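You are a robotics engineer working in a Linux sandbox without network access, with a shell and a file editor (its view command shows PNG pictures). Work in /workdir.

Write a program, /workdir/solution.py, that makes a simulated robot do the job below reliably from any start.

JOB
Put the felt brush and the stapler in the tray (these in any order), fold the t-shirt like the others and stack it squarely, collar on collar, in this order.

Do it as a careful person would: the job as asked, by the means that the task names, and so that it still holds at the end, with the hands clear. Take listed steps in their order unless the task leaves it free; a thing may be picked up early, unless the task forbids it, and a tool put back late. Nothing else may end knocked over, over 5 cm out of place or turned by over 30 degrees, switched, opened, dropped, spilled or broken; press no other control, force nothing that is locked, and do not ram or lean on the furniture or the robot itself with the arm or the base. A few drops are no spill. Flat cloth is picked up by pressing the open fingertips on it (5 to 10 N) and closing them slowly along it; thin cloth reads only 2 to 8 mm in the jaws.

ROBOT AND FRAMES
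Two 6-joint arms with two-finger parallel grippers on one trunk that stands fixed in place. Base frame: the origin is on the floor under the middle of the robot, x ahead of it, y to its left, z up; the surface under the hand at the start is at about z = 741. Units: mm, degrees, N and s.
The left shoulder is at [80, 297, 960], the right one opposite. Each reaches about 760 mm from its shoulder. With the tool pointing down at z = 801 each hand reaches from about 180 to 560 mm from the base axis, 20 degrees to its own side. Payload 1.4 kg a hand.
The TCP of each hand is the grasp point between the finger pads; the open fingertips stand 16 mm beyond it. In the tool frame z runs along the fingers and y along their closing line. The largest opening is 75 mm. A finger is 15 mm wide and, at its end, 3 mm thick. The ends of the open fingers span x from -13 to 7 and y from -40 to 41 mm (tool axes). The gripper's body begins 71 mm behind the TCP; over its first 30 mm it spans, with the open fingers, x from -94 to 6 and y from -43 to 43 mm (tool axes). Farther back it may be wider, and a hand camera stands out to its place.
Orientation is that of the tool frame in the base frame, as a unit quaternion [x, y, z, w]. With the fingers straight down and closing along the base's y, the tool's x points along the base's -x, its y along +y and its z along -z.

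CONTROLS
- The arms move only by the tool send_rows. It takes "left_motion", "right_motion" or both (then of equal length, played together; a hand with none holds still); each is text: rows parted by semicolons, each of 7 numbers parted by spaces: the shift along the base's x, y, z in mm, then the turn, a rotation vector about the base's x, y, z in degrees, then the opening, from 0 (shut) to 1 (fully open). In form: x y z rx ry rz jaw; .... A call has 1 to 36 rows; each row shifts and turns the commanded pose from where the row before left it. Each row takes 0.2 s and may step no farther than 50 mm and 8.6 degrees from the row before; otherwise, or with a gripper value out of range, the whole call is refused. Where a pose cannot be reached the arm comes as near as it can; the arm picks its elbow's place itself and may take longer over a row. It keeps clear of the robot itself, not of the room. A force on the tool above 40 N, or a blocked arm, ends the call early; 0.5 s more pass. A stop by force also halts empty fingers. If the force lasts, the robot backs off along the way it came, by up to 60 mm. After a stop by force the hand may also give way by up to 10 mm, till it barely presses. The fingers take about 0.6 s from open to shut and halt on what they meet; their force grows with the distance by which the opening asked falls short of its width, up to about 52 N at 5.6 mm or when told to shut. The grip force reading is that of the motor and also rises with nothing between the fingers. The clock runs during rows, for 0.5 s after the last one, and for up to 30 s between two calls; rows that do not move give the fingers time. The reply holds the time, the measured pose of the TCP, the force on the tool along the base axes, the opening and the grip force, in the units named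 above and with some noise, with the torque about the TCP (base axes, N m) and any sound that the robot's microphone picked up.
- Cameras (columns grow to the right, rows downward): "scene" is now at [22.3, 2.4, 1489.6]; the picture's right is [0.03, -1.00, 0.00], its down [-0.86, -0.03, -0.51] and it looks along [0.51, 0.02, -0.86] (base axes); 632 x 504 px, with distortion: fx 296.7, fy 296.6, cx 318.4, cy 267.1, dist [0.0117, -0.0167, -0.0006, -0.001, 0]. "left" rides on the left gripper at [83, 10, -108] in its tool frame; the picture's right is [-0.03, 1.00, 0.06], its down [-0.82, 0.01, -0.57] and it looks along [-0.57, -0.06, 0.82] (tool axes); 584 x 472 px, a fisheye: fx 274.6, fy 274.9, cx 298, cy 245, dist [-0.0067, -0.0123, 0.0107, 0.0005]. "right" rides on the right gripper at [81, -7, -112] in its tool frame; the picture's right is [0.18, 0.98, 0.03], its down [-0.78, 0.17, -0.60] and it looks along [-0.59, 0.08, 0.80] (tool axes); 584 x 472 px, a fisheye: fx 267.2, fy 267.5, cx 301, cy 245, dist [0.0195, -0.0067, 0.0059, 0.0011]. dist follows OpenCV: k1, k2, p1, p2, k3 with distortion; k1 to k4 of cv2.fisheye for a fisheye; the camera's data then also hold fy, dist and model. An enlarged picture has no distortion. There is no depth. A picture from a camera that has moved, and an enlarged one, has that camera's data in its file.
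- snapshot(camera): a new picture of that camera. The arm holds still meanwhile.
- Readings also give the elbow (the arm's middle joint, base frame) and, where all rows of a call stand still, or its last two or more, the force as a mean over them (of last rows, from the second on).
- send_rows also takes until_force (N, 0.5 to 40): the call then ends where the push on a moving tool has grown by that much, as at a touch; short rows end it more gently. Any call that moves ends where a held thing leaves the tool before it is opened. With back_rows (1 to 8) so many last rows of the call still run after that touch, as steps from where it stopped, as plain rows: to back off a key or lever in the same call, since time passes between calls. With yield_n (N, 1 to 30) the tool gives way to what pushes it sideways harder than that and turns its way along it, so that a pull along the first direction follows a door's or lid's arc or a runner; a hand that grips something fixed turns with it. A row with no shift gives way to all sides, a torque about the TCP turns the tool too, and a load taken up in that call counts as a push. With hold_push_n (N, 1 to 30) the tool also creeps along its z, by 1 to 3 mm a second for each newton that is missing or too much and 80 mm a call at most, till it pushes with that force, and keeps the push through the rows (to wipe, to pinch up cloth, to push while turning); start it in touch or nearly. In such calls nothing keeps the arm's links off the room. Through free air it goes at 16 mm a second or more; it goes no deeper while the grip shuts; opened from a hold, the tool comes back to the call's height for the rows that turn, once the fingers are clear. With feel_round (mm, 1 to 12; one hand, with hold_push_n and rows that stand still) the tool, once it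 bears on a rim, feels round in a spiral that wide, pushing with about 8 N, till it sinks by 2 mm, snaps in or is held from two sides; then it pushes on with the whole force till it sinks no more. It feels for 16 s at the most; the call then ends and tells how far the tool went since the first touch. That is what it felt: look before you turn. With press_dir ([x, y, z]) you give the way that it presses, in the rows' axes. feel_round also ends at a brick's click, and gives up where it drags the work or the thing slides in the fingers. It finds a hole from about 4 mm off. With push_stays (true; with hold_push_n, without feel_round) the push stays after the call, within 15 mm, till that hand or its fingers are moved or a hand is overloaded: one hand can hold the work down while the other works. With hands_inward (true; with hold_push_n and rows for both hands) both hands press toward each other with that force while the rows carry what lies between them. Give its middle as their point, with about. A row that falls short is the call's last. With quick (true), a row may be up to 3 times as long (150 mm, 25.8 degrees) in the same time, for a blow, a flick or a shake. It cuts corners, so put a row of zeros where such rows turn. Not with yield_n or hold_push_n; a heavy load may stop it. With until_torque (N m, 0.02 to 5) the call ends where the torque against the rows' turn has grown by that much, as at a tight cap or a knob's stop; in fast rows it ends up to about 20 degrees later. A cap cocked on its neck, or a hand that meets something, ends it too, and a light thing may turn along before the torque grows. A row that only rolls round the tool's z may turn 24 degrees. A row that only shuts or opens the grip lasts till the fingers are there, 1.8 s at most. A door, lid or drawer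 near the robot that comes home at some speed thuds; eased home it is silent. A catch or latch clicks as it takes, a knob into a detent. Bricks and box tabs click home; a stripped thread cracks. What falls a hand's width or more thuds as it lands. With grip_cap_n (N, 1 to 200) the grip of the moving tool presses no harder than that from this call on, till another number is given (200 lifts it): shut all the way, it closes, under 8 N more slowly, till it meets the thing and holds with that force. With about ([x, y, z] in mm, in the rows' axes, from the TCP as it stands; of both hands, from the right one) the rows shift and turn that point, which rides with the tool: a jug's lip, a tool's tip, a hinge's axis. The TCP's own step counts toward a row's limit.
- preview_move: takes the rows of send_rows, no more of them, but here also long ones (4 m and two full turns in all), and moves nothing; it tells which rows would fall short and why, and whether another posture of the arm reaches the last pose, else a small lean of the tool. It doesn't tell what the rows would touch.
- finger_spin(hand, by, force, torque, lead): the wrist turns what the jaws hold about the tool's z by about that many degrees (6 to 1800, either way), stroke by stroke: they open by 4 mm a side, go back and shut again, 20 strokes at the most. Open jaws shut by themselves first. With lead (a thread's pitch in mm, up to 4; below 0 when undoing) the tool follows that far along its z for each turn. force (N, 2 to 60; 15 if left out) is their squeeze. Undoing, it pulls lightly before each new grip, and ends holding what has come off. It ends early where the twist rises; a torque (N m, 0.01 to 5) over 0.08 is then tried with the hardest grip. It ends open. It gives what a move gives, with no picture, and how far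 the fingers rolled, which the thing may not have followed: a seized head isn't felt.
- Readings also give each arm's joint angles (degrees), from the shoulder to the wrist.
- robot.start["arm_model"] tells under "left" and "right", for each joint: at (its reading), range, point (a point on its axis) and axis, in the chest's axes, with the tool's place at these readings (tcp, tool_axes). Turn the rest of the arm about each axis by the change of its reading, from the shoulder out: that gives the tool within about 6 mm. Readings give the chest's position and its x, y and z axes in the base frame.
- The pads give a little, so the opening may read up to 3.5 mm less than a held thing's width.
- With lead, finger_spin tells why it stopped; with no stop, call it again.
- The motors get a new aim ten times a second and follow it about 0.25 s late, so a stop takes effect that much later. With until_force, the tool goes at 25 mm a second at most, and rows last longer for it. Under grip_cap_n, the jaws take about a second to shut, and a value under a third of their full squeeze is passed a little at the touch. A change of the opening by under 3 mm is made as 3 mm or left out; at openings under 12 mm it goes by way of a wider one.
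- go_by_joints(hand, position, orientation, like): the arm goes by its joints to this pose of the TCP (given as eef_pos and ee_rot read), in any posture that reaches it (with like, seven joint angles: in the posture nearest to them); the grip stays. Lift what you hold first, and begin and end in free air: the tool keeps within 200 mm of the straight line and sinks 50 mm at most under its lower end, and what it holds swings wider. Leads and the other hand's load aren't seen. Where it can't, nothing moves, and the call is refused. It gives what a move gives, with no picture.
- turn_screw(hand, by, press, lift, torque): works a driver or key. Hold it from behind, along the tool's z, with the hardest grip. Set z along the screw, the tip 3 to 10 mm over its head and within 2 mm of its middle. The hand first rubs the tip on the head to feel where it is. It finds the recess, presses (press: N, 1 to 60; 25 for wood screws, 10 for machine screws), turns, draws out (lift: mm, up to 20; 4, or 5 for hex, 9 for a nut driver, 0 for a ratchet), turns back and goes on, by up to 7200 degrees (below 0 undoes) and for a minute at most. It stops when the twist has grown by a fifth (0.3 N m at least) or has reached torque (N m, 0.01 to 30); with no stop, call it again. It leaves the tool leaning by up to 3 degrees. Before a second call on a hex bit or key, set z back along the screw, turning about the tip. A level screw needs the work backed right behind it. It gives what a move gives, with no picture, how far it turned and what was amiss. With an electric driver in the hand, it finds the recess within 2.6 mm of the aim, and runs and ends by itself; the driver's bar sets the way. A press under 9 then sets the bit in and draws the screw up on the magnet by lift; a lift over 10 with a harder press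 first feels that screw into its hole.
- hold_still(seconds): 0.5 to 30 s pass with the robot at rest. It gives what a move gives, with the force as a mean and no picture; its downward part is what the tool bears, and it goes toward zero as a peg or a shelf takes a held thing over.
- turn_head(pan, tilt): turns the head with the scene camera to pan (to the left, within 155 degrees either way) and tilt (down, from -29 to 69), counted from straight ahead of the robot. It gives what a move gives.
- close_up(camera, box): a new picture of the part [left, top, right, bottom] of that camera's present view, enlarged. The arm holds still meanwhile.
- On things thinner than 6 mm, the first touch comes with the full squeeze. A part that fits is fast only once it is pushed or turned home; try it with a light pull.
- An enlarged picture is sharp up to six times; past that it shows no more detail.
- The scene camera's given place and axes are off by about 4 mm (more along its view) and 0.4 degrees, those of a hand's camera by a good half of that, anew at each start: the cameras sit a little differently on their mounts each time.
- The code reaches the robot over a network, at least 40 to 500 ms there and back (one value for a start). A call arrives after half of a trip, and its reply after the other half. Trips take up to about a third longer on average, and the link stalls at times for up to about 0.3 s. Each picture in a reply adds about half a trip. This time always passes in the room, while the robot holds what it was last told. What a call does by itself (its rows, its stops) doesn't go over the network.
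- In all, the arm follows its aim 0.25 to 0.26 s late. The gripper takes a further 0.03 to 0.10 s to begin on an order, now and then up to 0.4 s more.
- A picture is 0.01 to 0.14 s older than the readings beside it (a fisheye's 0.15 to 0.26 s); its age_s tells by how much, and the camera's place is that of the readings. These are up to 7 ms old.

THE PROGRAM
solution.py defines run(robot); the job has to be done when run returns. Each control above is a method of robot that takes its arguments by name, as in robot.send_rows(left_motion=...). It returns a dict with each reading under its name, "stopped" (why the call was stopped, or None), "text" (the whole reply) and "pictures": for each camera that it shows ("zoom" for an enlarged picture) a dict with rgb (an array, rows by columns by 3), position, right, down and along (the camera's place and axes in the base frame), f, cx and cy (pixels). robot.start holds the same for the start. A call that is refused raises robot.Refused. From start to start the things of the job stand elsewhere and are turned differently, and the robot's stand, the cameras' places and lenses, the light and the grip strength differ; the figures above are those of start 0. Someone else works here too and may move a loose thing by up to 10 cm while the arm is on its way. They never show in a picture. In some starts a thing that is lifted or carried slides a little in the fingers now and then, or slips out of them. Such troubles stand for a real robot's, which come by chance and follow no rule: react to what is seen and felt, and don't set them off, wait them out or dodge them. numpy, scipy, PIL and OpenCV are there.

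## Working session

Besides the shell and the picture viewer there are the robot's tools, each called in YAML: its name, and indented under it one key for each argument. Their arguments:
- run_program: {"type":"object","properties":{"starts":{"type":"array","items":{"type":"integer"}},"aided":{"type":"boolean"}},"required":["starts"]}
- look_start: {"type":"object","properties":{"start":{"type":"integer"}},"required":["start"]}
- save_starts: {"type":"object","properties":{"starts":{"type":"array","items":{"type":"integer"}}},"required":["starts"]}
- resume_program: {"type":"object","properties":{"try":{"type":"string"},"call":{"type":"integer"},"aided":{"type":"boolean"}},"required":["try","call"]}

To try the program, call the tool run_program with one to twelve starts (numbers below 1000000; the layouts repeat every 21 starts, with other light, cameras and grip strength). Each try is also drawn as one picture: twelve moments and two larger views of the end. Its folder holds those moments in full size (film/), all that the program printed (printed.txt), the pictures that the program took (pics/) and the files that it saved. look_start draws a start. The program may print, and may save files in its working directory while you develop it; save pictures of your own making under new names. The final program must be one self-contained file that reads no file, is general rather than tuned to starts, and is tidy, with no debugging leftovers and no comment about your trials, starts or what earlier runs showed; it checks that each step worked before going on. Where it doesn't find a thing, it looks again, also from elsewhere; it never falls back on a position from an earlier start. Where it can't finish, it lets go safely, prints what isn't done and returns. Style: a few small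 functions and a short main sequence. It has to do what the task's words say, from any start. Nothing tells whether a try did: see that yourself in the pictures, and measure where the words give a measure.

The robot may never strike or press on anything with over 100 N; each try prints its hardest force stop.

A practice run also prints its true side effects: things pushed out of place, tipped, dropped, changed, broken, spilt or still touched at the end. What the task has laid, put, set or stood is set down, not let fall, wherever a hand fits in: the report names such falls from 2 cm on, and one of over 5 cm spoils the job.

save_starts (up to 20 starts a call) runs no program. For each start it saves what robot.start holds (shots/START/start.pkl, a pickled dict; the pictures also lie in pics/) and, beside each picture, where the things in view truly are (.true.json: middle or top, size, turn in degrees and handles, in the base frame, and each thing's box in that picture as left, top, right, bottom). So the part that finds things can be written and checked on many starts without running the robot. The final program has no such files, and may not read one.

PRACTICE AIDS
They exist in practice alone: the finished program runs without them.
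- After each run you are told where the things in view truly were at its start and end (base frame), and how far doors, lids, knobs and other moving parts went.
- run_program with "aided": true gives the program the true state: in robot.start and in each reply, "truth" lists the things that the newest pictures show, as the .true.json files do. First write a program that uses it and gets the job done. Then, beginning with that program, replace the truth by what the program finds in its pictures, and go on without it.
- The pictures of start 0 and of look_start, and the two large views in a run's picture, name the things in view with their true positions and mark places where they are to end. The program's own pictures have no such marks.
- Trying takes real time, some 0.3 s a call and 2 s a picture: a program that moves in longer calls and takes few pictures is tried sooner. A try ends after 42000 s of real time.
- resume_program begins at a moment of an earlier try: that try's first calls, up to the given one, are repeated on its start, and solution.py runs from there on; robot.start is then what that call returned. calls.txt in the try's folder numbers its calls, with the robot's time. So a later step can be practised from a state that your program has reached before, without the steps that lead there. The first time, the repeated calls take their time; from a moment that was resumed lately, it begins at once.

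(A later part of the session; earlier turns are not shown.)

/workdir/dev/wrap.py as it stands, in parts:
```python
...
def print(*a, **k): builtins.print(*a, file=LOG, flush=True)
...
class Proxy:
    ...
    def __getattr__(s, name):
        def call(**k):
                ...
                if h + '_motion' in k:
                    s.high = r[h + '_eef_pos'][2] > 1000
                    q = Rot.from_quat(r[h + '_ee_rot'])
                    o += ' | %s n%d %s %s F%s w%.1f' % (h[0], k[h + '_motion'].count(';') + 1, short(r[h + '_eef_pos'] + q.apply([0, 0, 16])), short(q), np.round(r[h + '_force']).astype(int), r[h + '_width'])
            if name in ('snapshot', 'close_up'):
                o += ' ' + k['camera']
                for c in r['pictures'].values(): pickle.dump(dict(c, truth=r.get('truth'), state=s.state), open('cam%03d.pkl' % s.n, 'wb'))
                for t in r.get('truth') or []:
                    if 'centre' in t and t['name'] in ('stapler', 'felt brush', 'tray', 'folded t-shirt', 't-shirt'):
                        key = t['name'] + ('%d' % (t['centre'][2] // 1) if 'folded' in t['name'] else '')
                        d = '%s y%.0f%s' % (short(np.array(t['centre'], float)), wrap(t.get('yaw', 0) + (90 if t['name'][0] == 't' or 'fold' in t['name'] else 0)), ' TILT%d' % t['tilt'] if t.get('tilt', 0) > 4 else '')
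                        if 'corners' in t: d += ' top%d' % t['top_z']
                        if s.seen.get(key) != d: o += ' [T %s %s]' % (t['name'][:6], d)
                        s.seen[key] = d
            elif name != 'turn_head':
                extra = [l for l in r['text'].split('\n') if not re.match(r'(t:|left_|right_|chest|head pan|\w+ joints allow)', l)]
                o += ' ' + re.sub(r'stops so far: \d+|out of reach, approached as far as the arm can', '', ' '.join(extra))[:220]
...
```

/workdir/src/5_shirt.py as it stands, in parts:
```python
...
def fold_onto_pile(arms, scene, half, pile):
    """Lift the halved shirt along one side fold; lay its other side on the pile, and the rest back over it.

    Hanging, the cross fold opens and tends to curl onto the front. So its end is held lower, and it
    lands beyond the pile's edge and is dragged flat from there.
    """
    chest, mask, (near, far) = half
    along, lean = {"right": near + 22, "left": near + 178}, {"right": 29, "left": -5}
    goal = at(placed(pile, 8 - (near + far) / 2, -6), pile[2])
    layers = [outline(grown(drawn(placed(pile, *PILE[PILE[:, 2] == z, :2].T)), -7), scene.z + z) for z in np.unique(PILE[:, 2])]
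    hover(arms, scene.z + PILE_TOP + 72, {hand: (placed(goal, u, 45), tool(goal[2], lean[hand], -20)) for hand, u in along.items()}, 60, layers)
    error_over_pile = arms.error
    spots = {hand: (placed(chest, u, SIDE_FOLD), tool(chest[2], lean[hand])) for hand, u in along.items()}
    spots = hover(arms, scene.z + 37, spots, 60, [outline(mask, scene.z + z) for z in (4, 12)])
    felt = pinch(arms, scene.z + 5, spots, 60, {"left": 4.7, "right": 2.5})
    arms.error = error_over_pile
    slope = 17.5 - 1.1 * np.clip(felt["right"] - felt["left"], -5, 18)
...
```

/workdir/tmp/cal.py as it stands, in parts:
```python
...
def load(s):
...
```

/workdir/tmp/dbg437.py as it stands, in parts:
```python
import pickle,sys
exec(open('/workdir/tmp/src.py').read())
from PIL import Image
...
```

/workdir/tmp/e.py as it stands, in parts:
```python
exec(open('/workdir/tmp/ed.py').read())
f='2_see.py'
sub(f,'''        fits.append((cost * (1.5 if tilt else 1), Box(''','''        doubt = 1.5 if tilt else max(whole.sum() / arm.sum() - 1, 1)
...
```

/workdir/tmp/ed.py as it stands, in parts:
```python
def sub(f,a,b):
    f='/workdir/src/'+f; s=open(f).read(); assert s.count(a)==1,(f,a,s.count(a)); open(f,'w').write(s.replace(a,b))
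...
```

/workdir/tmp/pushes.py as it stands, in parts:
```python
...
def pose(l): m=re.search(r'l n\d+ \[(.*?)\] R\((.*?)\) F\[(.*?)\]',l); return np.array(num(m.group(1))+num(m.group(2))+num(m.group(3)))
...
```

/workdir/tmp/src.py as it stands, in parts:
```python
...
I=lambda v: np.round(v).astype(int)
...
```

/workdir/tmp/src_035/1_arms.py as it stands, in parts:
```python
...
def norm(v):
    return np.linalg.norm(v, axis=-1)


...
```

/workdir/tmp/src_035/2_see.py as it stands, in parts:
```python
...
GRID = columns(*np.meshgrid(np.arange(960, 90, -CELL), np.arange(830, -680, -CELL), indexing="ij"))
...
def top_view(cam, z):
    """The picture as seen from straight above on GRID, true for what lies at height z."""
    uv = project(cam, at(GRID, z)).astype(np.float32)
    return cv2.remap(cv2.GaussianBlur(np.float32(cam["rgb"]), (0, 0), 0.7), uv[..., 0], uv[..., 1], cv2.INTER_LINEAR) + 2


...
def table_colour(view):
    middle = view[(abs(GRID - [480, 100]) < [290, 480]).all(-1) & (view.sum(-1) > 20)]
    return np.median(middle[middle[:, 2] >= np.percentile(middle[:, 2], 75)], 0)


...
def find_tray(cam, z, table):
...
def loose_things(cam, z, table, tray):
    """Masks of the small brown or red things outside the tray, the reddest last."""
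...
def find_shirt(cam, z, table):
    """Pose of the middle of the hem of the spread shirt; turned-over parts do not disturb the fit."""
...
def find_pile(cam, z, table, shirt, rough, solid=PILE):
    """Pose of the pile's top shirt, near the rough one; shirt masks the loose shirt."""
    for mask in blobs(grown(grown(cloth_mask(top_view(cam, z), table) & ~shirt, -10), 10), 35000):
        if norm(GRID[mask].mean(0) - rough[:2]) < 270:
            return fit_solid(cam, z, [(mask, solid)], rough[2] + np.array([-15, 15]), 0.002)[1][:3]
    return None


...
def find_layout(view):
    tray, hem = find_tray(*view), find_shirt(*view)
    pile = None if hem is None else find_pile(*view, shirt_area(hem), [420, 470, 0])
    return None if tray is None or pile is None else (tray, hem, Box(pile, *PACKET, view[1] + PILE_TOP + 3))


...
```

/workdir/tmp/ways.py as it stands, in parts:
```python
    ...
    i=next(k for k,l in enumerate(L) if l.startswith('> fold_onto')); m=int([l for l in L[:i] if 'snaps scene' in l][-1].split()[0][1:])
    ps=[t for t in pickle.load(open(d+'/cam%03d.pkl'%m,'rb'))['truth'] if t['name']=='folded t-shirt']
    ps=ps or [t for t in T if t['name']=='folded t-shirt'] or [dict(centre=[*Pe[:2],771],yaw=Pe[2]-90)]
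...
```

View /workdir/tmp/a.png

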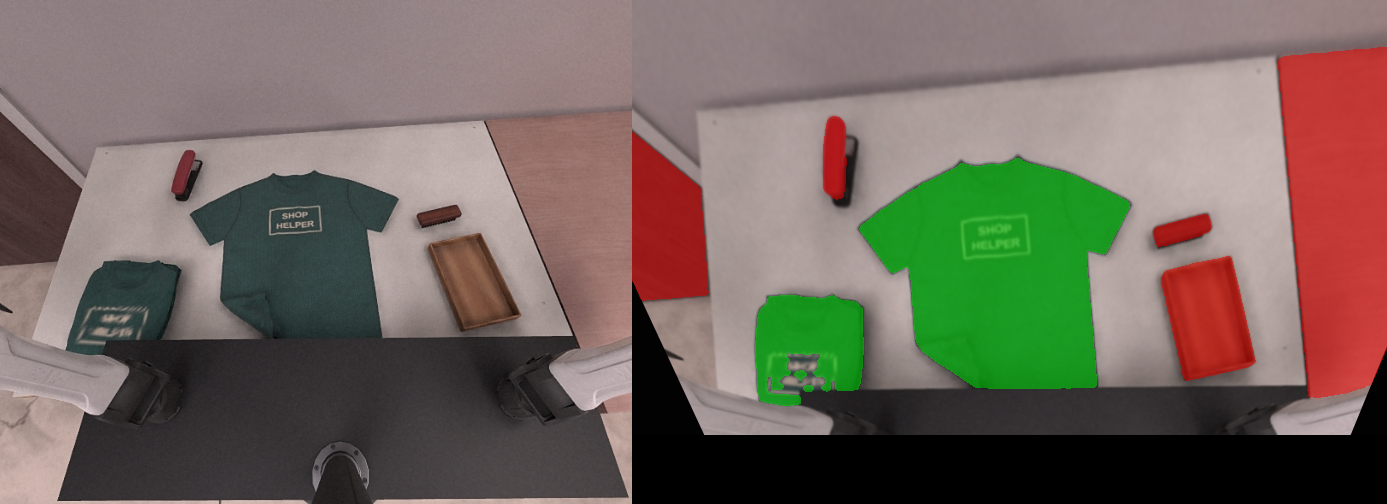

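```bash
cd /workdir && python3 - <<'EOF'
exec(open('/workdir/tmp/ed.py').read())
sub('2_see.py','-10), 10), 35000)','-10), 10), 22000)')
sub('5_shirt.py','(near + far) / 2, -6)','(near + far) / 2, -10)')
EOF
cat > tmp/t_stress.py <<'EOF'
"""t_stress.py N_PERTURB: finders on the first picture of every distinct start"""
import pickle,sys,glob,os
exec(open('/workdir/tmp/src.py').read())
from multiprocessing import Pool
cv2.setNumThreads(1)
F={}
for f in sorted(glob.glob('/workdir/runs/*/cam003.pkl')): F[int(f.split('start')[1].split('/')[0])]=f
def one(job):
    s,k=job; c=pickle.load(open(F[s],'rb')); T={}
    if c['rgb'].shape[0]!=504 or not c.get('truth'): return None
    for t in c['truth']:
        if 'centre' in t and (t['name'] not in T or t['centre'][2]>T[t['name']]['centre'][2]): T[t['name']]=t
    z=T['tray']['centre'][2]-15; r=np.random.default_rng(s*100+k); d=''
    if k:
        x=np.float32(c['rgb'])/255; g=np.exp(r.normal(0,.15)); cast_=np.exp(r.normal(0,.035,3)); sat=np.exp(r.normal(0,.12)); gam=np.exp(r.normal(0,.08))
        x=x.mean(-1,keepdims=True)+sat*(x-x.mean(-1,keepdims=True)); x=cv2.GaussianBlur(np.float32(x.clip(0,1)**gam*g*cast_),(0,0),r.uniform(.2,.9))+r.normal(0,r.uniform(0,.015),x.shape)
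        c['rgb']=np.uint8((x*255).clip(0,255)); d='g%.2f sat%.2f gam%.2f'%(g,sat,gam)
    table=table_colour(top_view(c,z)); view=(c,z,table)
    try:
        L=find_layout(view)
        if L is None: return s,k,'LAYOUT',find_tray(*view) is None,find_shirt(*view) is None,d
        tray,hem,pile=L; M=loose_things(*view,tray); o=[]
        if len(M)!=2: return s,k,'things %d'%len(M),[I(GRID[m].mean(0)) for m in M],d
        for n,p,lim in (('tray',tray.pose,16),('folded t-shirt',pile.pose,20),('felt brush',GRID[M[0]].mean(0),45),('stapler',GRID[M[1]].mean(0),75)):
            if n in T and norm(p[:2]-T[n]['centre'][:2])>lim: o.append((n,I(p[:2]-T[n]['centre'][:2])))
        if 'folded t-shirt' in T and abs(pile.pose[2]-T['folded t-shirt']['yaw']-90)>7: o.append(('pile yaw',I(pile.pose[2]-T['folded t-shirt']['yaw']-90)))
        return (s,k,o,d) if o else 0
    except Exception as e: return s,k,'EXC',repr(e),d
with Pool(2) as p: R=p.map(one,[(s,k) for s in F for k in range(int(sys.argv[1])+1)])
print(sum(r==0 for r in R),'ok of',sum(r is not None for r in R))
for r in R:
    if r: print(*r)
EOF
time python3 tmp/t_stress.py 5 | head -60
```

```text
495 ok of 540
17 0 [('tray', array([ 13, -12]))] 
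17 1 [('tray', array([ 13, -12]))] g1.07 sat1.09 gam0.88
17 2 [('tray', array([ 13, -12]))] g0.90 sat1.08 gam0.93
17 3 [('tray', array([ 13, -12]))] g0.93 sat1.01 gam0.97
17 4 [('tray', array([ 13, -12]))] g0.93 sat0.95 gam0.93
17 5 [('tray', array([ 13, -12]))] g0.92 sat0.89 gam1.05
2 1 [('tray', array([-26,  11]))] g1.34 sat1.23 gam1.02
113 1 things 1 [array([ 553, -218])] g1.19 sat1.14 gam0.86
126 0 [('tray', array([19, -5]))] 
126 1 [('tray', array([19, -5]))] g0.96 sat0.98 gam0.93
126 2 [('tray', array([19, -5]))] g0.86 sat1.28 gam1.08
126 3 [('tray', array([19, -5]))] g0.70 sat0.76 gam0.88
126 4 [('tray', array([19, -4]))] g0.98 sat0.79 gam1.00
126 5 [('tray', array([20, -5]))] g1.32 sat1.05 gam1.07
147 1 things 1 [array([627, 586])] g1.06 sat0.77 gam0.84
175 0 things 1 [array([554, 565])] 
175 4 things 1 [array([554, 565])] g0.86 sat0.80 gam1.03
175 5 things 1 [array([554, 565])] g1.08 sat0.94 gam0.96
129 0 [('tray', array([ 13, -12]))] 
129 1 [('tray', array([ 13, -12]))] g0.85 sat0.91 gam1.16
129 2 [('tray', array([ 12, -13]))] g0.93 sat0.78 gam1.03
129 3 [('tray', array([ 13, -12]))] g0.90 sat0.99 gam1.00
129 4 [('tray', array([ 13, -13]))] g1.04 sat1.14 gam0.99
129 5 [('tray', array([ 12, -13])), ('felt brush', array([ 38, -24]))] g0.91 sat0.84 gam0.86
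33 3 things 1 [array([720, 578])] g1.24 sat0.92 gam0.87
39 1 [('folded t-shirt', array([ -8, -19]))] g0.89 sat1.13 gam1.01
39 4 [('folded t-shirt', array([ -8, -18]))] g0.87 sat1.22 gam1.01
360 3 [('tray', array([-14,   9]))] g0.97 sat0.98 gam0.96
424 0 [('tray', array([17,  1]))] 
424 2 [('tray', array([17,  1]))] g0.87 sat0.95 gam1.13
424 3 [('tray', array([17,  1]))] g1.22 sat1.03 gam0.92
424 4 [('tray', array([16,  1]))] g0.80 sat0.93 gam1.08
424 5 [('tray', array([17,  0]))] g1.18 sat0.94 gam1.05
429 0 [('folded t-shirt', array([-13, -19]))] 
429 1 [('folded t-shirt', array([-13, -19]))] g0.88 sat0.86 gam1.03
429 2 [('folded t-shirt', array([-13, -19]))] g0.86 sat0.98 gam1.07
429 3 [('folded t-shirt', array([-13, -19]))] g1.30 sat0.93 gam1.16
429 4 [('folded t-shirt', array([-13, -19]))] g0.79 sat0.86 gam0.96
429 5 [('folded t-shirt', array([-13, -19]))] g0.84 sat0.89 gam1.12
437 0 [('folded t-shirt', array([-14, -22]))] 
437 1 [('folded t-shirt', array([-15, -23]))] g1.05 sat1.04 gam1.11
437 2 [('folded t-shirt', array([-15, -23]))] g0.93 sat0.89 gam0.97
437 3 [('folded t-shirt', array([-14, -22]))] g0.98 sat0.86 gam1.04
437 4 [('folded t-shirt', array([-15, -23]))] g1.07 sat0.93 gam1.14
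437 5 [('folded t-shirt', array([-14, -22]))] g0.95 sat1.07 gam1.09
real	2m30.508s
user	4m40.573s
sys	0m14.507s
```

```bash
cd /workdir && ls && wc -l src/* && cat build.sh && cat src/1_arms.py src/2_see.py
```

```text
__pycache__
build.sh
dev
pics
runs
shots
solution.py
src
start0
tmp
  262 src/1_arms.py
  312 src/2_see.py
  112 src/3_things.py
  119 src/4_pile.py
  188 src/5_shirt.py
  993 total
#!/bin/bash
# build.sh [stage]  (no argument: final; "all": whole job with logging)
cd /workdir
if [ -z "$1" ]; then cat src/*.py > solution.py
elif [ "$1" = all ]; then cat src/*.py dev/wrap.py > solution.py
else cat src/*.py dev/s_$1.py dev/wrap.py > solution.py; fi
python3 -m py_compile solution.py && wc -l solution.py
"""Put the brush and the stapler in the tray, fold the t-shirt and stack it on its pile.

The shirt lies face up, so every fold goes underneath: it is lifted along the fold line and laid
down again. The last fold takes both hands and is made on the pile, which is therefore slid into
their common reach and afterwards back to its place.
"""
import re
from collections import namedtuple

import cv2
import numpy as np
from scipy import ndimage, optimize
from scipy.spatial.transform import Rotation as Rot


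class Stuck(Exception):
    """A step cannot be finished."""


# ---------------------------------------------------------------- geometry
UP = np.array([0.0, 0.0, 1.0])


def wrap(angle, period=360.0):
    return (angle + period / 2) % period - period / 2


def heading(v):
    return np.degrees(np.arctan2(v[..., 1], v[..., 0]))


def toward(angle):
    return np.stack([np.cos(np.radians(angle)), np.sin(np.radians(angle))], -1)


def norm(v):
    return np.linalg.norm(v, axis=-1)


def columns(*values):
    return np.stack(np.broadcast_arrays(*values), -1).astype(float)


def combinations(*ranges):
    return columns(*np.meshgrid(*ranges, indexing="ij")).reshape(-1, len(ranges))


def at(xy, z):
    return columns(np.asarray(xy)[..., 0], np.asarray(xy)[..., 1], z)


def placed(pose, u, v):
    """The point u ahead and v to the left of a pose (x, y, heading) on the table."""
    return pose[..., :2] + columns(u) * toward(pose[..., 2]) + columns(v) * toward(pose[..., 2] + 90)


def local(pose, points):
    d = points[..., :2] - pose[:2]
    return d @ toward(pose[2]), d @ toward(pose[2] + 90)


class Box(namedtuple("Box", "pose length width top coloured", defaults=[None])):
    """A thing on the table; coloured holds the corners of its brown or red part."""

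    def corners(self):
        return placed(self.pose, np.array([1, 1, -1, -1]) * self.length / 2, np.array([1, -1, -1, 1]) * self.width / 2)

    def gap(self, points):
        u, v = local(self.pose, points)
        return np.max([abs(u) - self.length / 2, abs(v) - self.width / 2, points[..., 2] - self.top], 0)

    def covers(self, point):
        return self.gap(at(point, 0)) < 0


# ---------------------------------------------------------------- arms
SIDE = {"left": 1, "right": -1}
BASE = {hand: np.array([60.0, 300.0 * side]) for hand, side in SIDE.items()}
PLATE = Box(np.array([40.0, 0, 0]), 220, 810, 895)
FULL = 75.0


def tool(yaw, lean=0.0, roll=0.0):
    """Fingers down and closing across the heading yaw; their tips lean that way and roll to its left."""
    return Rot.from_euler("yxz", columns(180.0 - np.asarray(lean), roll, yaw), degrees=True)


def hand_points(tip, rot, points):
    return tip[..., None, :] + (np.asarray(points) - [0, 0, 16]) @ np.swapaxes(rot.as_matrix(), -1, -2)


def hand_gap(tip, rot, opening, boxes):
    """Least room between the boxes and the fingers, the gripper's body or its camera."""
    edges = [(7, 3, 16), (-13, 3, 16), (7, 11, 0), (-29, 11, 0), (7, 19, -16), (-45, 19, -16), (7, 36, -48), (-92, 36, -42)]
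    parts = np.array([(x, side * (opening / 2 + y), z, 0) for x, flare, z in edges for y in (0, flare) for side in (1, -1)]
                     + [(7, 0, -55, 0), (83, 0, -108, 24), (-44, 0, -120, 45)])
    points = hand_points(tip, rot, parts[:, :3])
    return np.min([box.gap(points) - parts[:, 3] for box in boxes], (0, -1))


def joint_margin(hand, tip, rot):
    """Degrees left to the nearest joint limit with the fingertips at this pose; below zero out of reach."""
    x, y, z = np.moveaxis(rot.as_matrix(), -1, 0)
    wrist = tip - 182.4 * z - 44.0 * x - at(BASE[hand], 960)
    out = at(toward(heading(wrist)), 0)
    pitch = np.arctan2((z * out).sum(-1), -z[..., 2])
    normal = columns(np.cos(pitch)) * out + columns(np.sin(pitch)) * UP
    r, h = norm(wrist[..., :2]) - 20.0 - 74.0 * np.sin(pitch), wrist[..., 2] + 74.0 * np.cos(pitch)
    bend = np.arccos(np.clip((r * r + h * h - 264.0 ** 2 - 252.2 ** 2) / (2 * 264.0 * 252.2), -1, 1))
    shoulder = np.arctan2(r, h) - np.arctan2(252.2 * np.sin(bend), 264.0 + 252.2 * np.cos(bend))
    shoulder, elbow, pitch, swing, roll = np.degrees([
        shoulder, bend + 0.24, pitch, np.arcsin(np.cross(out, z)[..., 2].clip(-1, 1)),
        np.arctan2((y * normal).sum(-1), -(x * normal).sum(-1))])
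    return np.min([118 - shoulder, 175 - elbow, elbow - 30, 88 - abs(180 - pitch - shoulder - elbow),
                   88 - abs(swing), 118 - abs(roll)], 0)


def clearance(hand, tip, rot, opening):
    """How well the arm takes a pose: the degrees left in its joints or the mm left to the robot's plate."""
    balls = np.array([(68, 0, -113, 45), (-52, 0, -122, 52)] + [(x, side * (opening / 2 + 19), z, radius) for side in (1, -1)
                                                                for x, z, radius in ((-75, -58, 31), (5, -35, 23))])
    return np.minimum(joint_margin(hand, tip, rot), (PLATE.gap(hand_points(tip, rot, balls[:, :3])) - balls[:, 3]).min(-1))


def reaches(hand, tip, rot):
    return clearance(hand, tip, rot, FULL) > 7


def leaned(hand, tip, rot, opening, margin):
    """The orientation near rot, leaning out or in, with which the fingertips get to their place with that clearance."""
    angles = np.arange(-69, 91, 1.5)
    axis = at(toward(heading(tip[:2] - BASE[hand]) - 90), 0)
    trials = Rot.from_rotvec(np.outer(angles, axis), degrees=True) * rot
    return trials[int(np.argmax(np.minimum(clearance(hand, tip, trials, opening), margin) - 0.1 * abs(angles)))]


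def spread(paths, openings, step, margin):
    """Closely spaced poses, equally many for each hand, along their paths of (place, orientation)."""
    poses = {hand: [] for hand in paths}
    for legs in zip(*[zip(path, path[1:]) for path in paths.values()]):
        changes = [(q - p, (s * r.inv()).as_rotvec()) for (p, r), (q, s) in legs]
        count = int(max(max(norm(shift) / step, norm(turn) / 0.11) for shift, turn in changes)) + 1
        for hand, ((p, r), _), (shift, turn) in zip(paths, legs, changes):
            poses[hand] += [(p + shift * part, leaned(hand, p + shift * part, Rot.from_rotvec(turn * part) * r, openings[hand], margin))
                            for part in np.arange(1, count + 1) / count]
    return poses


def steps_through(tip, rot, poses):
    """The shifts and turns of the TCP that lead from a pose of the fingertips through the others."""
    steps, tcp = [], tip - rot.apply([0, 0, 16])
    for p, r in poses:
        turn = (r * rot.inv()).as_rotvec(degrees=True)
        turn *= 8.5 / max(norm(turn), 8.5)
        rot = Rot.from_rotvec(turn, degrees=True) * rot
        shift = p - rot.apply([0, 0, 16]) - tcp
        shift *= 49.5 / max(norm(shift), 49.5)
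        tcp = tcp + shift
        steps.append([*shift, *turn])
    return steps


class Arms:
    """Both arms: their latest readings and their moves.

    Places are those of the fingertips. A hand's error tells how far outward and round its arm's base they truly lie
    from where they are read; it holds only near the posture in which it was seen.
    """

    def __init__(self, robot):
        self.robot, self.state = robot, dict(robot.start)
        self.opening, self.error = {hand: FULL for hand in SIDE}, {}

    def rot(self, hand):
        return Rot.from_quat(self.state[hand + "_ee_rot"])

    def reading(self, hand):
        return self.state[hand + "_eef_pos"] + self.rot(hand).apply([0, 0, 16])

    def drift(self, hand, place):
        return at(placed(columns(0, 0, heading(place[:2] - BASE[hand])), *self.error.get(hand, (0, 0))), 0)

    def tip(self, hand):
        return self.reading(hand) + self.drift(hand, self.reading(hand))

    def width(self, hand):
        return self.state[hand + "_width"]

    def send(self, steps, **options):
        """Play each hand's steps; gives the number of those left over after a stop or a row that fell short."""
        count = len(next(iter(steps.values())))
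        for first in range(0, count, 36):
            rows = {hand + "_motion": ";".join(" ".join("%.3f" % v for v in [*step, self.opening[hand] / FULL])
                                               for step in steps[hand][first:first + 36]) for hand in steps}
            self.state.update(self.robot.send_rows(**rows, **options))
            if self.state["stopped"] or "short by" in self.state["text"]:
                row = re.search(r"row (\d+)", self.state["text"])
                return count - first - (int(row.group(1)) if row else 0)
        return 0

    def move(self, paths, step=30.0, margin=5.0):
        """Pass each hand's (place, orientation) pairs together, starting in free air; tells whether all arrived."""
        poses = spread({hand: [(self.reading(hand), self.rot(hand))] + [(p - self.drift(hand, p), r) for p, r in path]
                        for hand, path in paths.items()}, self.opening, step, margin)
        for _ in range(6):
            left_over = self.send({hand: steps_through(self.reading(hand), self.rot(hand), poses[hand]) for hand in paths})
            astray = self.state["stopped"] or any(norm(self.reading(hand) - poses[hand][::-1][left_over % len(poses[hand])][0]) > 50 for hand in paths)
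            if astray or not left_over:
                return not astray
            poses = {hand: poses[hand][-left_over:] for hand in paths}
        return False

    def shift(self, shifts, count=3):
        """A plain shift, also out of a touch, where the command lies beyond the readings."""
        self.send({hand: [[*np.divide(d, count), 0, 0, 0]] * count for hand, d in shifts.items()})

    def grip(self, hands, opening, count=1, **options):
        self.opening.update({hand: min(opening, FULL) for hand in hands})
        self.send({hand: [[0] * 6] * count for hand in hands}, **options)

    def rest(self, seconds):
        self.state.update(self.robot.hold_still(seconds=seconds))

    def press(self, hands, force, lowest):
        """Creep down till the fingertips rest on something; tells whether they did above the lowest height."""
        for _ in range(8):
            before = {hand: self.tip(hand)[2] for hand in hands}
            if min(before.values()) < lowest:
                break
            self.send({hand: [[0] * 6] * 3 for hand in hands}, hold_push_n=force, press_dir=[0, 0, -1])
            if all(before[hand] - self.tip(hand)[2] < 2 and self.state[hand + "_force"][2] > 0.6 * force for hand in hands):
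                return True
        return False

    def travel(self, goals, opening):
        """Take empty hands to their (place, orientation), passing high above the table."""
        paths = {}
        for hand, (p, r) in goals.items():
            self.opening[hand] = opening
            middle = (self.tip(hand) + p)[:2] / 2 - BASE[hand]
            paths[hand] = [(at(self.tip(hand), max(self.tip(hand)[2], 880)), self.rot(hand)),
                           (at(BASE[hand] + max(norm(middle), 280) * toward(heading(middle)), 925), tool(heading(middle))),
                           (at(p, max(p[2], 870)), r), (p, r)]
        return self.move(paths, 42)

    def park(self, hands=("right", "left")):
        """Take the hands out of the camera's view."""
        goals = {hand: (np.array([170.0, 560 * SIDE[hand], 945]), tool(60 * SIDE[hand])) for hand in hands}
        for group in [hands] + [[hand] for hand in hands] * 2:
            away = {hand: goals[hand] for hand in group if norm(self.tip(hand) - goals[hand][0]) > 40}
            if away:
                self.travel(away, 45)

    def retire(self, z):
        """Set down whatever the hands still hold over the table at height z, let go and take them away."""
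        hands = [hand for hand in SIDE if self.opening[hand] == 0]
        if hands:
            self.move({hand: [(at(self.tip(hand), min(self.tip(hand)[2], z + 100)), self.rot(hand))] for hand in hands}, 15)
            self.press(hands, 3, z)
            self.grip(hands, max(map(self.width, hands)) + 20, 2)
        self.park()


# ---------------------------------------------------------------- pictures
CELL = 2.0
GRID = columns(*np.meshgrid(np.arange(960, 90, -CELL), np.arange(830, -680, -CELL), indexing="ij"))


def project(cam, points):
    d = points - cam["position"]
    x, y, z = d @ cam["right"], d @ cam["down"], d @ cam["along"]
    k = cam.get("dist")
    if cam.get("model") == "fisheye":
        angle = np.arctan2(np.hypot(x, y), z)
        scale = angle * np.polyval([*k[::-1], 1], angle ** 2) / (np.hypot(x, y) + 1e-9)
    else:
        scale = (1 if k is None else np.polyval([k[4], k[1], k[0], 1], (x * x + y * y) / z ** 2)) / z
    return columns(cam["cx"] + cam["f"] * x * scale, cam["cy"] + cam.get("fy", cam["f"]) * y * scale)


def top_view(cam, z):
    """The picture as seen from straight above on GRID, true for what lies at height z."""
    uv = project(cam, at(GRID, z)).astype(np.float32)
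    return cv2.remap(cv2.GaussianBlur(np.float32(cam["rgb"]), (0, 0), 0.7), uv[..., 0], uv[..., 1], cv2.INTER_LINEAR) + 2


def cast(cam, points, z):
    """Where points show in the top view for height z."""
    eye = np.array(cam["position"])
    return eye[:2] + (points[:, :2] - eye[:2]) * (z - eye[2]) / (points[:, 2:] - eye[2])


def lookup(image, points):
    cells = np.round((GRID[0, 0] - points[..., :2]) / CELL).astype(int).clip(0, np.array(GRID.shape[:2]) - 1)
    return image[cells[..., 0], cells[..., 1]]


def drawn(polygon, convex=True):
    cells = np.round((GRID[0, 0] - polygon)[:, ::-1] / CELL).astype(np.int32)
    return cv2.fillPoly(np.zeros(GRID.shape[:2], np.uint8), [cv2.convexHull(cells) if convex else cells], 1) > 0


def distance(mask):
    return cv2.distanceTransform(np.uint8(~mask), cv2.DIST_L2, 5).clip(0, 1000) * CELL


def grown(mask, mm):
    return distance(mask) <= mm if mm > 0 else distance(~mask) > -mm


def blobs(mask, least, most=np.inf):
    """The connected parts of a mask whose area (mm2) is in this range, largest first."""
    count, labels, stats, _ = cv2.connectedComponentsWithStats(np.uint8(mask))
    return [labels == i for i in sorted(range(1, count), key=lambda i: -stats[i, 4]) if least <= stats[i, 4] * CELL ** 2 <= most]


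def table_colour(view):
    middle = view[(abs(GRID - [480, 100]) < [290, 480]).all(-1) & (view.sum(-1) > 20)]
    return np.median(middle[middle[:, 2] >= np.percentile(middle[:, 2], 75)], 0)


def cloth_mask(view, table):
    """Where the blue-green cloth is, with its print filled in."""
    soft = cv2.GaussianBlur(view, (0, 0), 1.0) / table
    teal, light = np.log((0.7 * soft[..., 1] + 0.3 * soft[..., 2]) / soft[..., 0]), (view / table).mean(-1)
    level = max(np.percentile(teal[light > 0.08], 98), 0.3)
    core = grown(grown((teal > 0.55 * level) & (light > 0.05) & (light < 0.75), -4), 4)
    mask = core | (grown(core, 5) & (light < 0.65) & (teal > 0.3 * level))
    return ndimage.binary_fill_holes(grown(grown(mask, 3), -3))


def warm_mask(view, table, least):
    """Where something brown or red is."""
    soft = cv2.GaussianBlur(view, (0, 0), 0.8) / table + 0.04
    return grown(grown(np.log(soft[..., 0] / soft[..., 1:].min(-1)) > least, -4), 4)


def block(u, v, z, bevel=0.0):
    """The corners of a block that spans these ranges, with its upright edges cut off."""
    inward = np.array([bevel, -bevel])
    return np.vstack([combinations(u + inward, v, z), combinations(u, v + inward, z)])


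def posed(points, fit, z):
    return at(placed(fit, *(points[:, :2] * fit[3:]).T), z + points[:, 2])


def fit_solid(cam, z, parts, angles, give):
    """Misfit and (x, y, heading, stretch along, stretch across) of a solid, from its convex parts' (mask, points)."""
    ways = toward(np.arange(0, 360, 10)).T
    seen = [(GRID[mask] @ ways).max(0) for mask, _ in parts]

    def misfit(x):
        shown = [cast(cam, posed(points, x, z), z) for _, points in parts]
        clear = [(PLATE.gap(at(cast(cam, at(s, z), PLATE.top), 0)) > 6)[(s @ ways).argmax(0)] for s in shown]
        excess = [(s @ ways).max(0) - reach for s, reach in zip(shown, seen)]
        return np.hstack([np.where(c, e, np.minimum(e, 0)) for c, e in zip(clear, excess)] + [(x[3:] - 1) / give])

    leeway = np.array([200, 200, 25, 0.1, 0.1])
    fits = [optimize.least_squares(misfit, first, loss="soft_l1", f_scale=2.0, max_nfev=30,
                                   x_scale=[1, 1, 1, 0.01, 0.01], bounds=(first - leeway, first + leeway))
            for first in columns(*GRID[parts[0][0]].mean(0), angles, 1, 1)]
    best = min(fits, key=lambda fit: fit.cost)
    return best.cost, best.x


def long_axis(mask):
    return heading(np.linalg.eigh(np.cov(GRID[mask].T))[1][:, 1])


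# ---------------------------------------------------------------- the things
TRAY = block([-108, 108], [-72, 72], [0, 28], 2)
BRUSH = block([-60, 60], [-19, 19], [16, 33], 4)
STAPLER_BASE = block([-73, 73], [-18, 18], [0, 7], 7)
STAPLER_ARM = np.array([(u, side * v, z) for side in (1.0, -1.0)
                        for u, v, z in ((-68, 14, 30), (-68, 9, 41), (0, 18, 39), (10, 15, 54), (66, 13, 55), (66, 13, 45))])
PACKET = (244.0, 215.0)
PILE_TOP = 42.0
PILE = np.vstack([block([-120, 120], [-107, 107], [27, 36], 14), block([-110, 130], [-102, 112], [6, 15], 14)])
STACK = np.vstack([PILE, block([-120, 120], [-107, 107], [46, 60], 14)])
SHIRT = np.array([(0, 182), (292, 184), (277, 219), (386, 275), (452, 167), (500, 58), (484, 0)], float)
SHIRT = np.vstack([SHIRT, SHIRT[-2::-1] * [1, -1]])
PRINT = (338.5, 81.0, 134.0)


def find_tray(cam, z, table):
    warm = ndimage.binary_fill_holes(warm_mask(top_view(cam, z), table, 0.16))
    for core in blobs(grown(warm, -42), 3000, 20000):
        if (abs(GRID[core].mean(0) - [420, -50]) < [260, 520]).all():
            outline = cv2.boxPoints(cv2.minAreaRect(np.float32(GRID[grown(core, 45)])))
            _, fit = fit_solid(cam, z, [(warm & drawn(outline), TRAY)], [long_axis(core)], 0.03)
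            return Box(at(fit, wrap(fit[2], 180)), 216 * fit[3], 144 * fit[4], z + 30)
    return None


def loose_things(cam, z, table, tray):
    """Masks of the small brown or red things outside the tray, the reddest last."""
    view = top_view(cam, z)
    in_tray = drawn(cast(cam, np.vstack([at(tray.corners(), z), at(tray.corners(), z + 45)]), z))
    beyond = warm_mask(view, table, 0.14) & ~in_tray
    found = [mask for mask in blobs(warm_mask(view, table, 0.35) & ~grown(in_tray, 2), 2200, 12000)
             if (abs(GRID[mask].mean(0) - [580, 80]) < [350, 650]).all() and beyond[grown(mask, 22) & ~grown(mask, 12)].mean() < 0.45]
    return sorted(found, key=lambda mask: np.median(view[mask][:, 0] / view[mask][:, 1]) * mask.sum() ** 0.5)


def coloured_part(view, table, rough):
    colour = np.median(view[grown(rough, -4)], 0) / table + 0.04
    parts = blobs(warm_mask(view, table, 0.55 * np.log(colour[0] / colour[1:].min())) & grown(rough, 8), 1500)
    return parts[0] if parts else rough


def fit_brush(cam, z, table, rough):
    mask = coloured_part(top_view(cam, z), table, rough)
    _, fit = fit_solid(cam, z, [(mask, BRUSH)], [long_axis(mask)], 0.03)
    return Box(fit[:3], 120 * fit[3], 39, z + 35, posed(BRUSH, fit, z))


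def fit_stapler(cam, z, table, rough):
    """The stapler, standing or lying on either side."""
    view = top_view(cam, z)
    arm, shade = coloured_part(view, table, rough), cv2.GaussianBlur(view, (0, 0), 0.6) / table
    whole = arm | (grown(grown((shade.max(-1) < 0.48) & (shade[..., 1] < 1.2 * shade[..., 0]), -2), 2) & grown(arm, 70))
    whole &= blobs(whole | grown(arm, 16), 0)[0]
    fits = []
    for tilt in (0, 1, -1):
        top, base = (Rot.from_euler("x", 90 * tilt, degrees=True).apply(part) + [0, 24 * tilt, 18 * abs(tilt)] for part in (STAPLER_ARM, STAPLER_BASE))
        cost, fit = fit_solid(cam, z, [(arm, top), (whole, np.vstack([top, base]))], long_axis(arm) + np.array([0, 180]), 0.02)
        doubt = 1.5 if tilt else max(whole.sum() / arm.sum() - 1, 1)
        fits.append((cost * doubt, Box(fit[:3], 150 * fit[3], 50 if tilt else 38, z + (37 if tilt else 54) * fit[3], posed(top, fit, z))))
    return min(fits, key=lambda fit: fit[0])[1]


def find_shirt(cam, z, table):
    """Pose of the middle of the hem of the spread shirt; turned-over parts do not disturb the fit."""
    masks = blobs(cloth_mask(top_view(cam, z + 4), table), 120000)
    if not masks or not grown(masks[0], -125).any():
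        return None
    off = np.minimum(distance(masks[0]) + distance(~masks[0]), 12)
    u, v = np.vstack([np.linspace(a, b, int(norm(b - a) / 12), endpoint=False) for a, b in zip(SHIRT, np.roll(SHIRT, 1, 0))]).T
    middle = at(GRID[grown(masks[0], -125)].mean(0), 0)
    for span in (np.array([70, 50, 24]), np.array([6, 6, 2.4])):
        trials = middle + span * combinations(*[np.linspace(-1, 1, 21)] * 3)
        misfit = lookup(off, placed(trials[:, None], u - 250, v)).mean(1)
        middle = trials[misfit.argmin()]
    return at(placed(middle, -250, 0), middle[2]) if misfit.min() < 8 else None


def shirt_area(hem):
    return grown(drawn(placed(hem, *SHIRT.T), convex=False), 10)


def find_pile(cam, z, table, shirt, rough, solid=PILE):
    """Pose of the pile's top shirt, near the rough one; shirt masks the loose shirt."""
    for mask in blobs(grown(grown(cloth_mask(top_view(cam, z), table) & ~shirt, -10), 10), 22000):
        if norm(GRID[mask].mean(0) - rough[:2]) < 270:
            return fit_solid(cam, z, [(mask, solid)], rough[2] + np.array([-15, 15]), 0.002)[1][:3]
    return None


def find_print(cam, z, table, rough):
    """Pose of the middle of the print on the shirt's chest."""
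    view = top_view(cam, z)
    near = grown(cloth_mask(view, table), -14) & (norm(GRID - rough[:2]) < 140)
    red = cv2.GaussianBlur(view[..., 0], (0, 0), 0.7)[near]
    if len(red) < 3000:
        return None
    middle, size, angle = cv2.minAreaRect(np.float32(GRID[near][red >= np.percentile(red, [50, 99.3]).mean()]))
    return at(middle, rough[2] + wrap(angle - rough[2], 90)) if norm(np.sort(size) - PRINT[1:]) < 25 else None


def find_fingertips(cam, z, table, tip, rot):
    """Where the shut fingertips that stand on the bare table are in the picture."""
    way = toward(heading(tip[:2] - cast(cam, (tip - rot.apply([0, 0, 40]))[None], z)[0]))
    dark = blobs(((top_view(cam, z) / table).mean(-1) < 0.55) & (norm(GRID - tip[:2]) < 36), 150)
    if not dark:
        return None
    points = GRID[dark[0]]
    return project(cam, at(points[points @ way > (points @ way).max() - 5].mean(0), z))


def outline(mask, z):
    cells = max(cv2.findContours(np.uint8(mask), cv2.RETR_EXTERNAL, cv2.CHAIN_APPROX_NONE)[0], key=len)[::4, 0]
    return at(GRID[cells[:, 1], cells[:, 0]], z)


def hand_error(cam, tip, outlines):
    """Shift and turn of the fingertips off their readings, by where their camera sees the cloth with these outlines."""
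    view, table = np.float32(cam["rgb"]) + 2, table_colour(top_view(cam, outlines[0][0, 2]))
    cloth = cloth_mask(view, table)
    bare = grown(grown((view / table).mean(-1) > 0.55, -10), 10) & ~cloth & ~warm_mask(view, table, 0.2)
    evidence, usual = np.float32(cloth) - bare, np.array([13, 13, 5, 4, 4, 3])

    def misfit(error):
        turn, shown = Rot.from_rotvec(-error[3:], degrees=True), np.zeros(cloth.shape, np.uint8)
        for points in outlines:
            cv2.fillPoly(shown, [np.int32(16 * project(cam, tip + turn.apply(points - tip - error[:3])))], 1, shift=4)
        return 100 * norm(error / usual) ** 2 - np.vdot(evidence, shown)

    error = np.zeros(6)
    for steps in (usual, -usual / 2):
        options = {"initial_simplex": error + steps * np.eye(7, 6), "xatol": 0.2, "fatol": 10}
        error = optimize.minimize(misfit, error, method="Nelder-Mead", options=options).x
    return error


def corrected(cam, error):
    axes = np.array([cam["right"], cam["down"], cam["along"]])
    right, down, along = Rot.from_rotvec(error[3:], degrees=True).as_matrix() @ axes
    return dict(cam, position=cam["position"] + error[:3] @ axes, right=right, down=down, along=along)


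class Scene:
    """The scene camera. A view is a picture together with the table's height and colour."""

    def __init__(self, robot):
        self.robot, self.z, self.error, self.head = robot, 741.0, np.zeros(6), None

    def look(self, head=(0, 62)):
        if head != self.head:
            self.head = head
            self.robot.turn_head(pan=head[0], tilt=head[1])
        self.cam = corrected(self.robot.snapshot(camera="scene")["pictures"]["scene"], self.error)
        self.table = table_colour(top_view(self.cam, self.z))
        return self.cam, self.z, self.table

    def close_up(self, middle, radius):
        uv = project(self.cam, at(middle[:2] + radius * toward(np.arange(0, 360, 45)), self.z + 20))
        uv = uv.clip(0, np.array(self.cam["rgb"].shape[1::-1]) - 1)
        reply = self.robot.close_up(camera="scene", box=[int(v) for v in (*uv.min(0), *uv.max(0))])
        return corrected(reply["pictures"]["zoom"], self.error), self.z, self.table

    def find(self, name, finder):
        for head in ((0, 62), (12, 56), (-12, 66)):
            found = finder(self.look(head))
            if found is not None:
                return found
        raise Stuck("cannot make out " + name)

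    def boxes(self, *things):
        return [Box(np.zeros(3), 4000, 4000, self.z), *things]


def find_layout(view):
    tray, hem = find_tray(*view), find_shirt(*view)
    pile = None if hem is None else find_pile(*view, shirt_area(hem), [420, 470, 0])
    return None if tray is None or pile is None else (tray, hem, Box(pile, *PACKET, view[1] + PILE_TOP + 3))


def touch_table(arms, scene):
    """Feel the table's height, and correct the camera's data by where it sees the fingertips."""
    tray, hem, pile = scene.find("the tray, the shirt and its pile", find_layout)
    bare = distance((top_view(scene.cam, scene.z) / scene.table).min(-1) < 0.68)
    bare *= (GRID[..., 0] > 290) & (GRID[..., 1] > tray.pose[1]) & (GRID[..., 1] < pile.pose[1])
    heights, sightings = [], []
    for hand, side in SIDE.items():
        room = bare * (norm(GRID - BASE[hand]) < 460) * (side * local(hem, GRID)[1] > 0)
        spot = GRID[np.unravel_index(room.argmax(), room.shape)]
        arms.travel({hand: (at(spot, scene.z + 18), tool(0, 0, -22 * side))}, 0)
        if not arms.press([hand], 3, scene.z - 30):
            raise Stuck("the fingers do not find the table")
        tip, view = arms.tip(hand), scene.close_up(spot, 110)
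        heights.append(tip[2] - 1.5)
        pixel = find_fingertips(view[0], heights[-1], view[2], tip, arms.rot(hand))
        if pixel is not None:
            sightings.append((view[0], tip, pixel))
        arms.shift({hand: 70 * UP})
        arms.park([hand])

    def misfit(error):
        return np.hstack([(project(corrected(cam, error), tip) - pixel) * norm(tip - cam["position"]) / cam["f"] / 3.0
                          for cam, tip, pixel in sightings] + [error / [4, 4, 6, 0.4, 0.4, 0.4]])

    scene.z, scene.error = np.mean(heights), optimize.least_squares(misfit, scene.error).x
```

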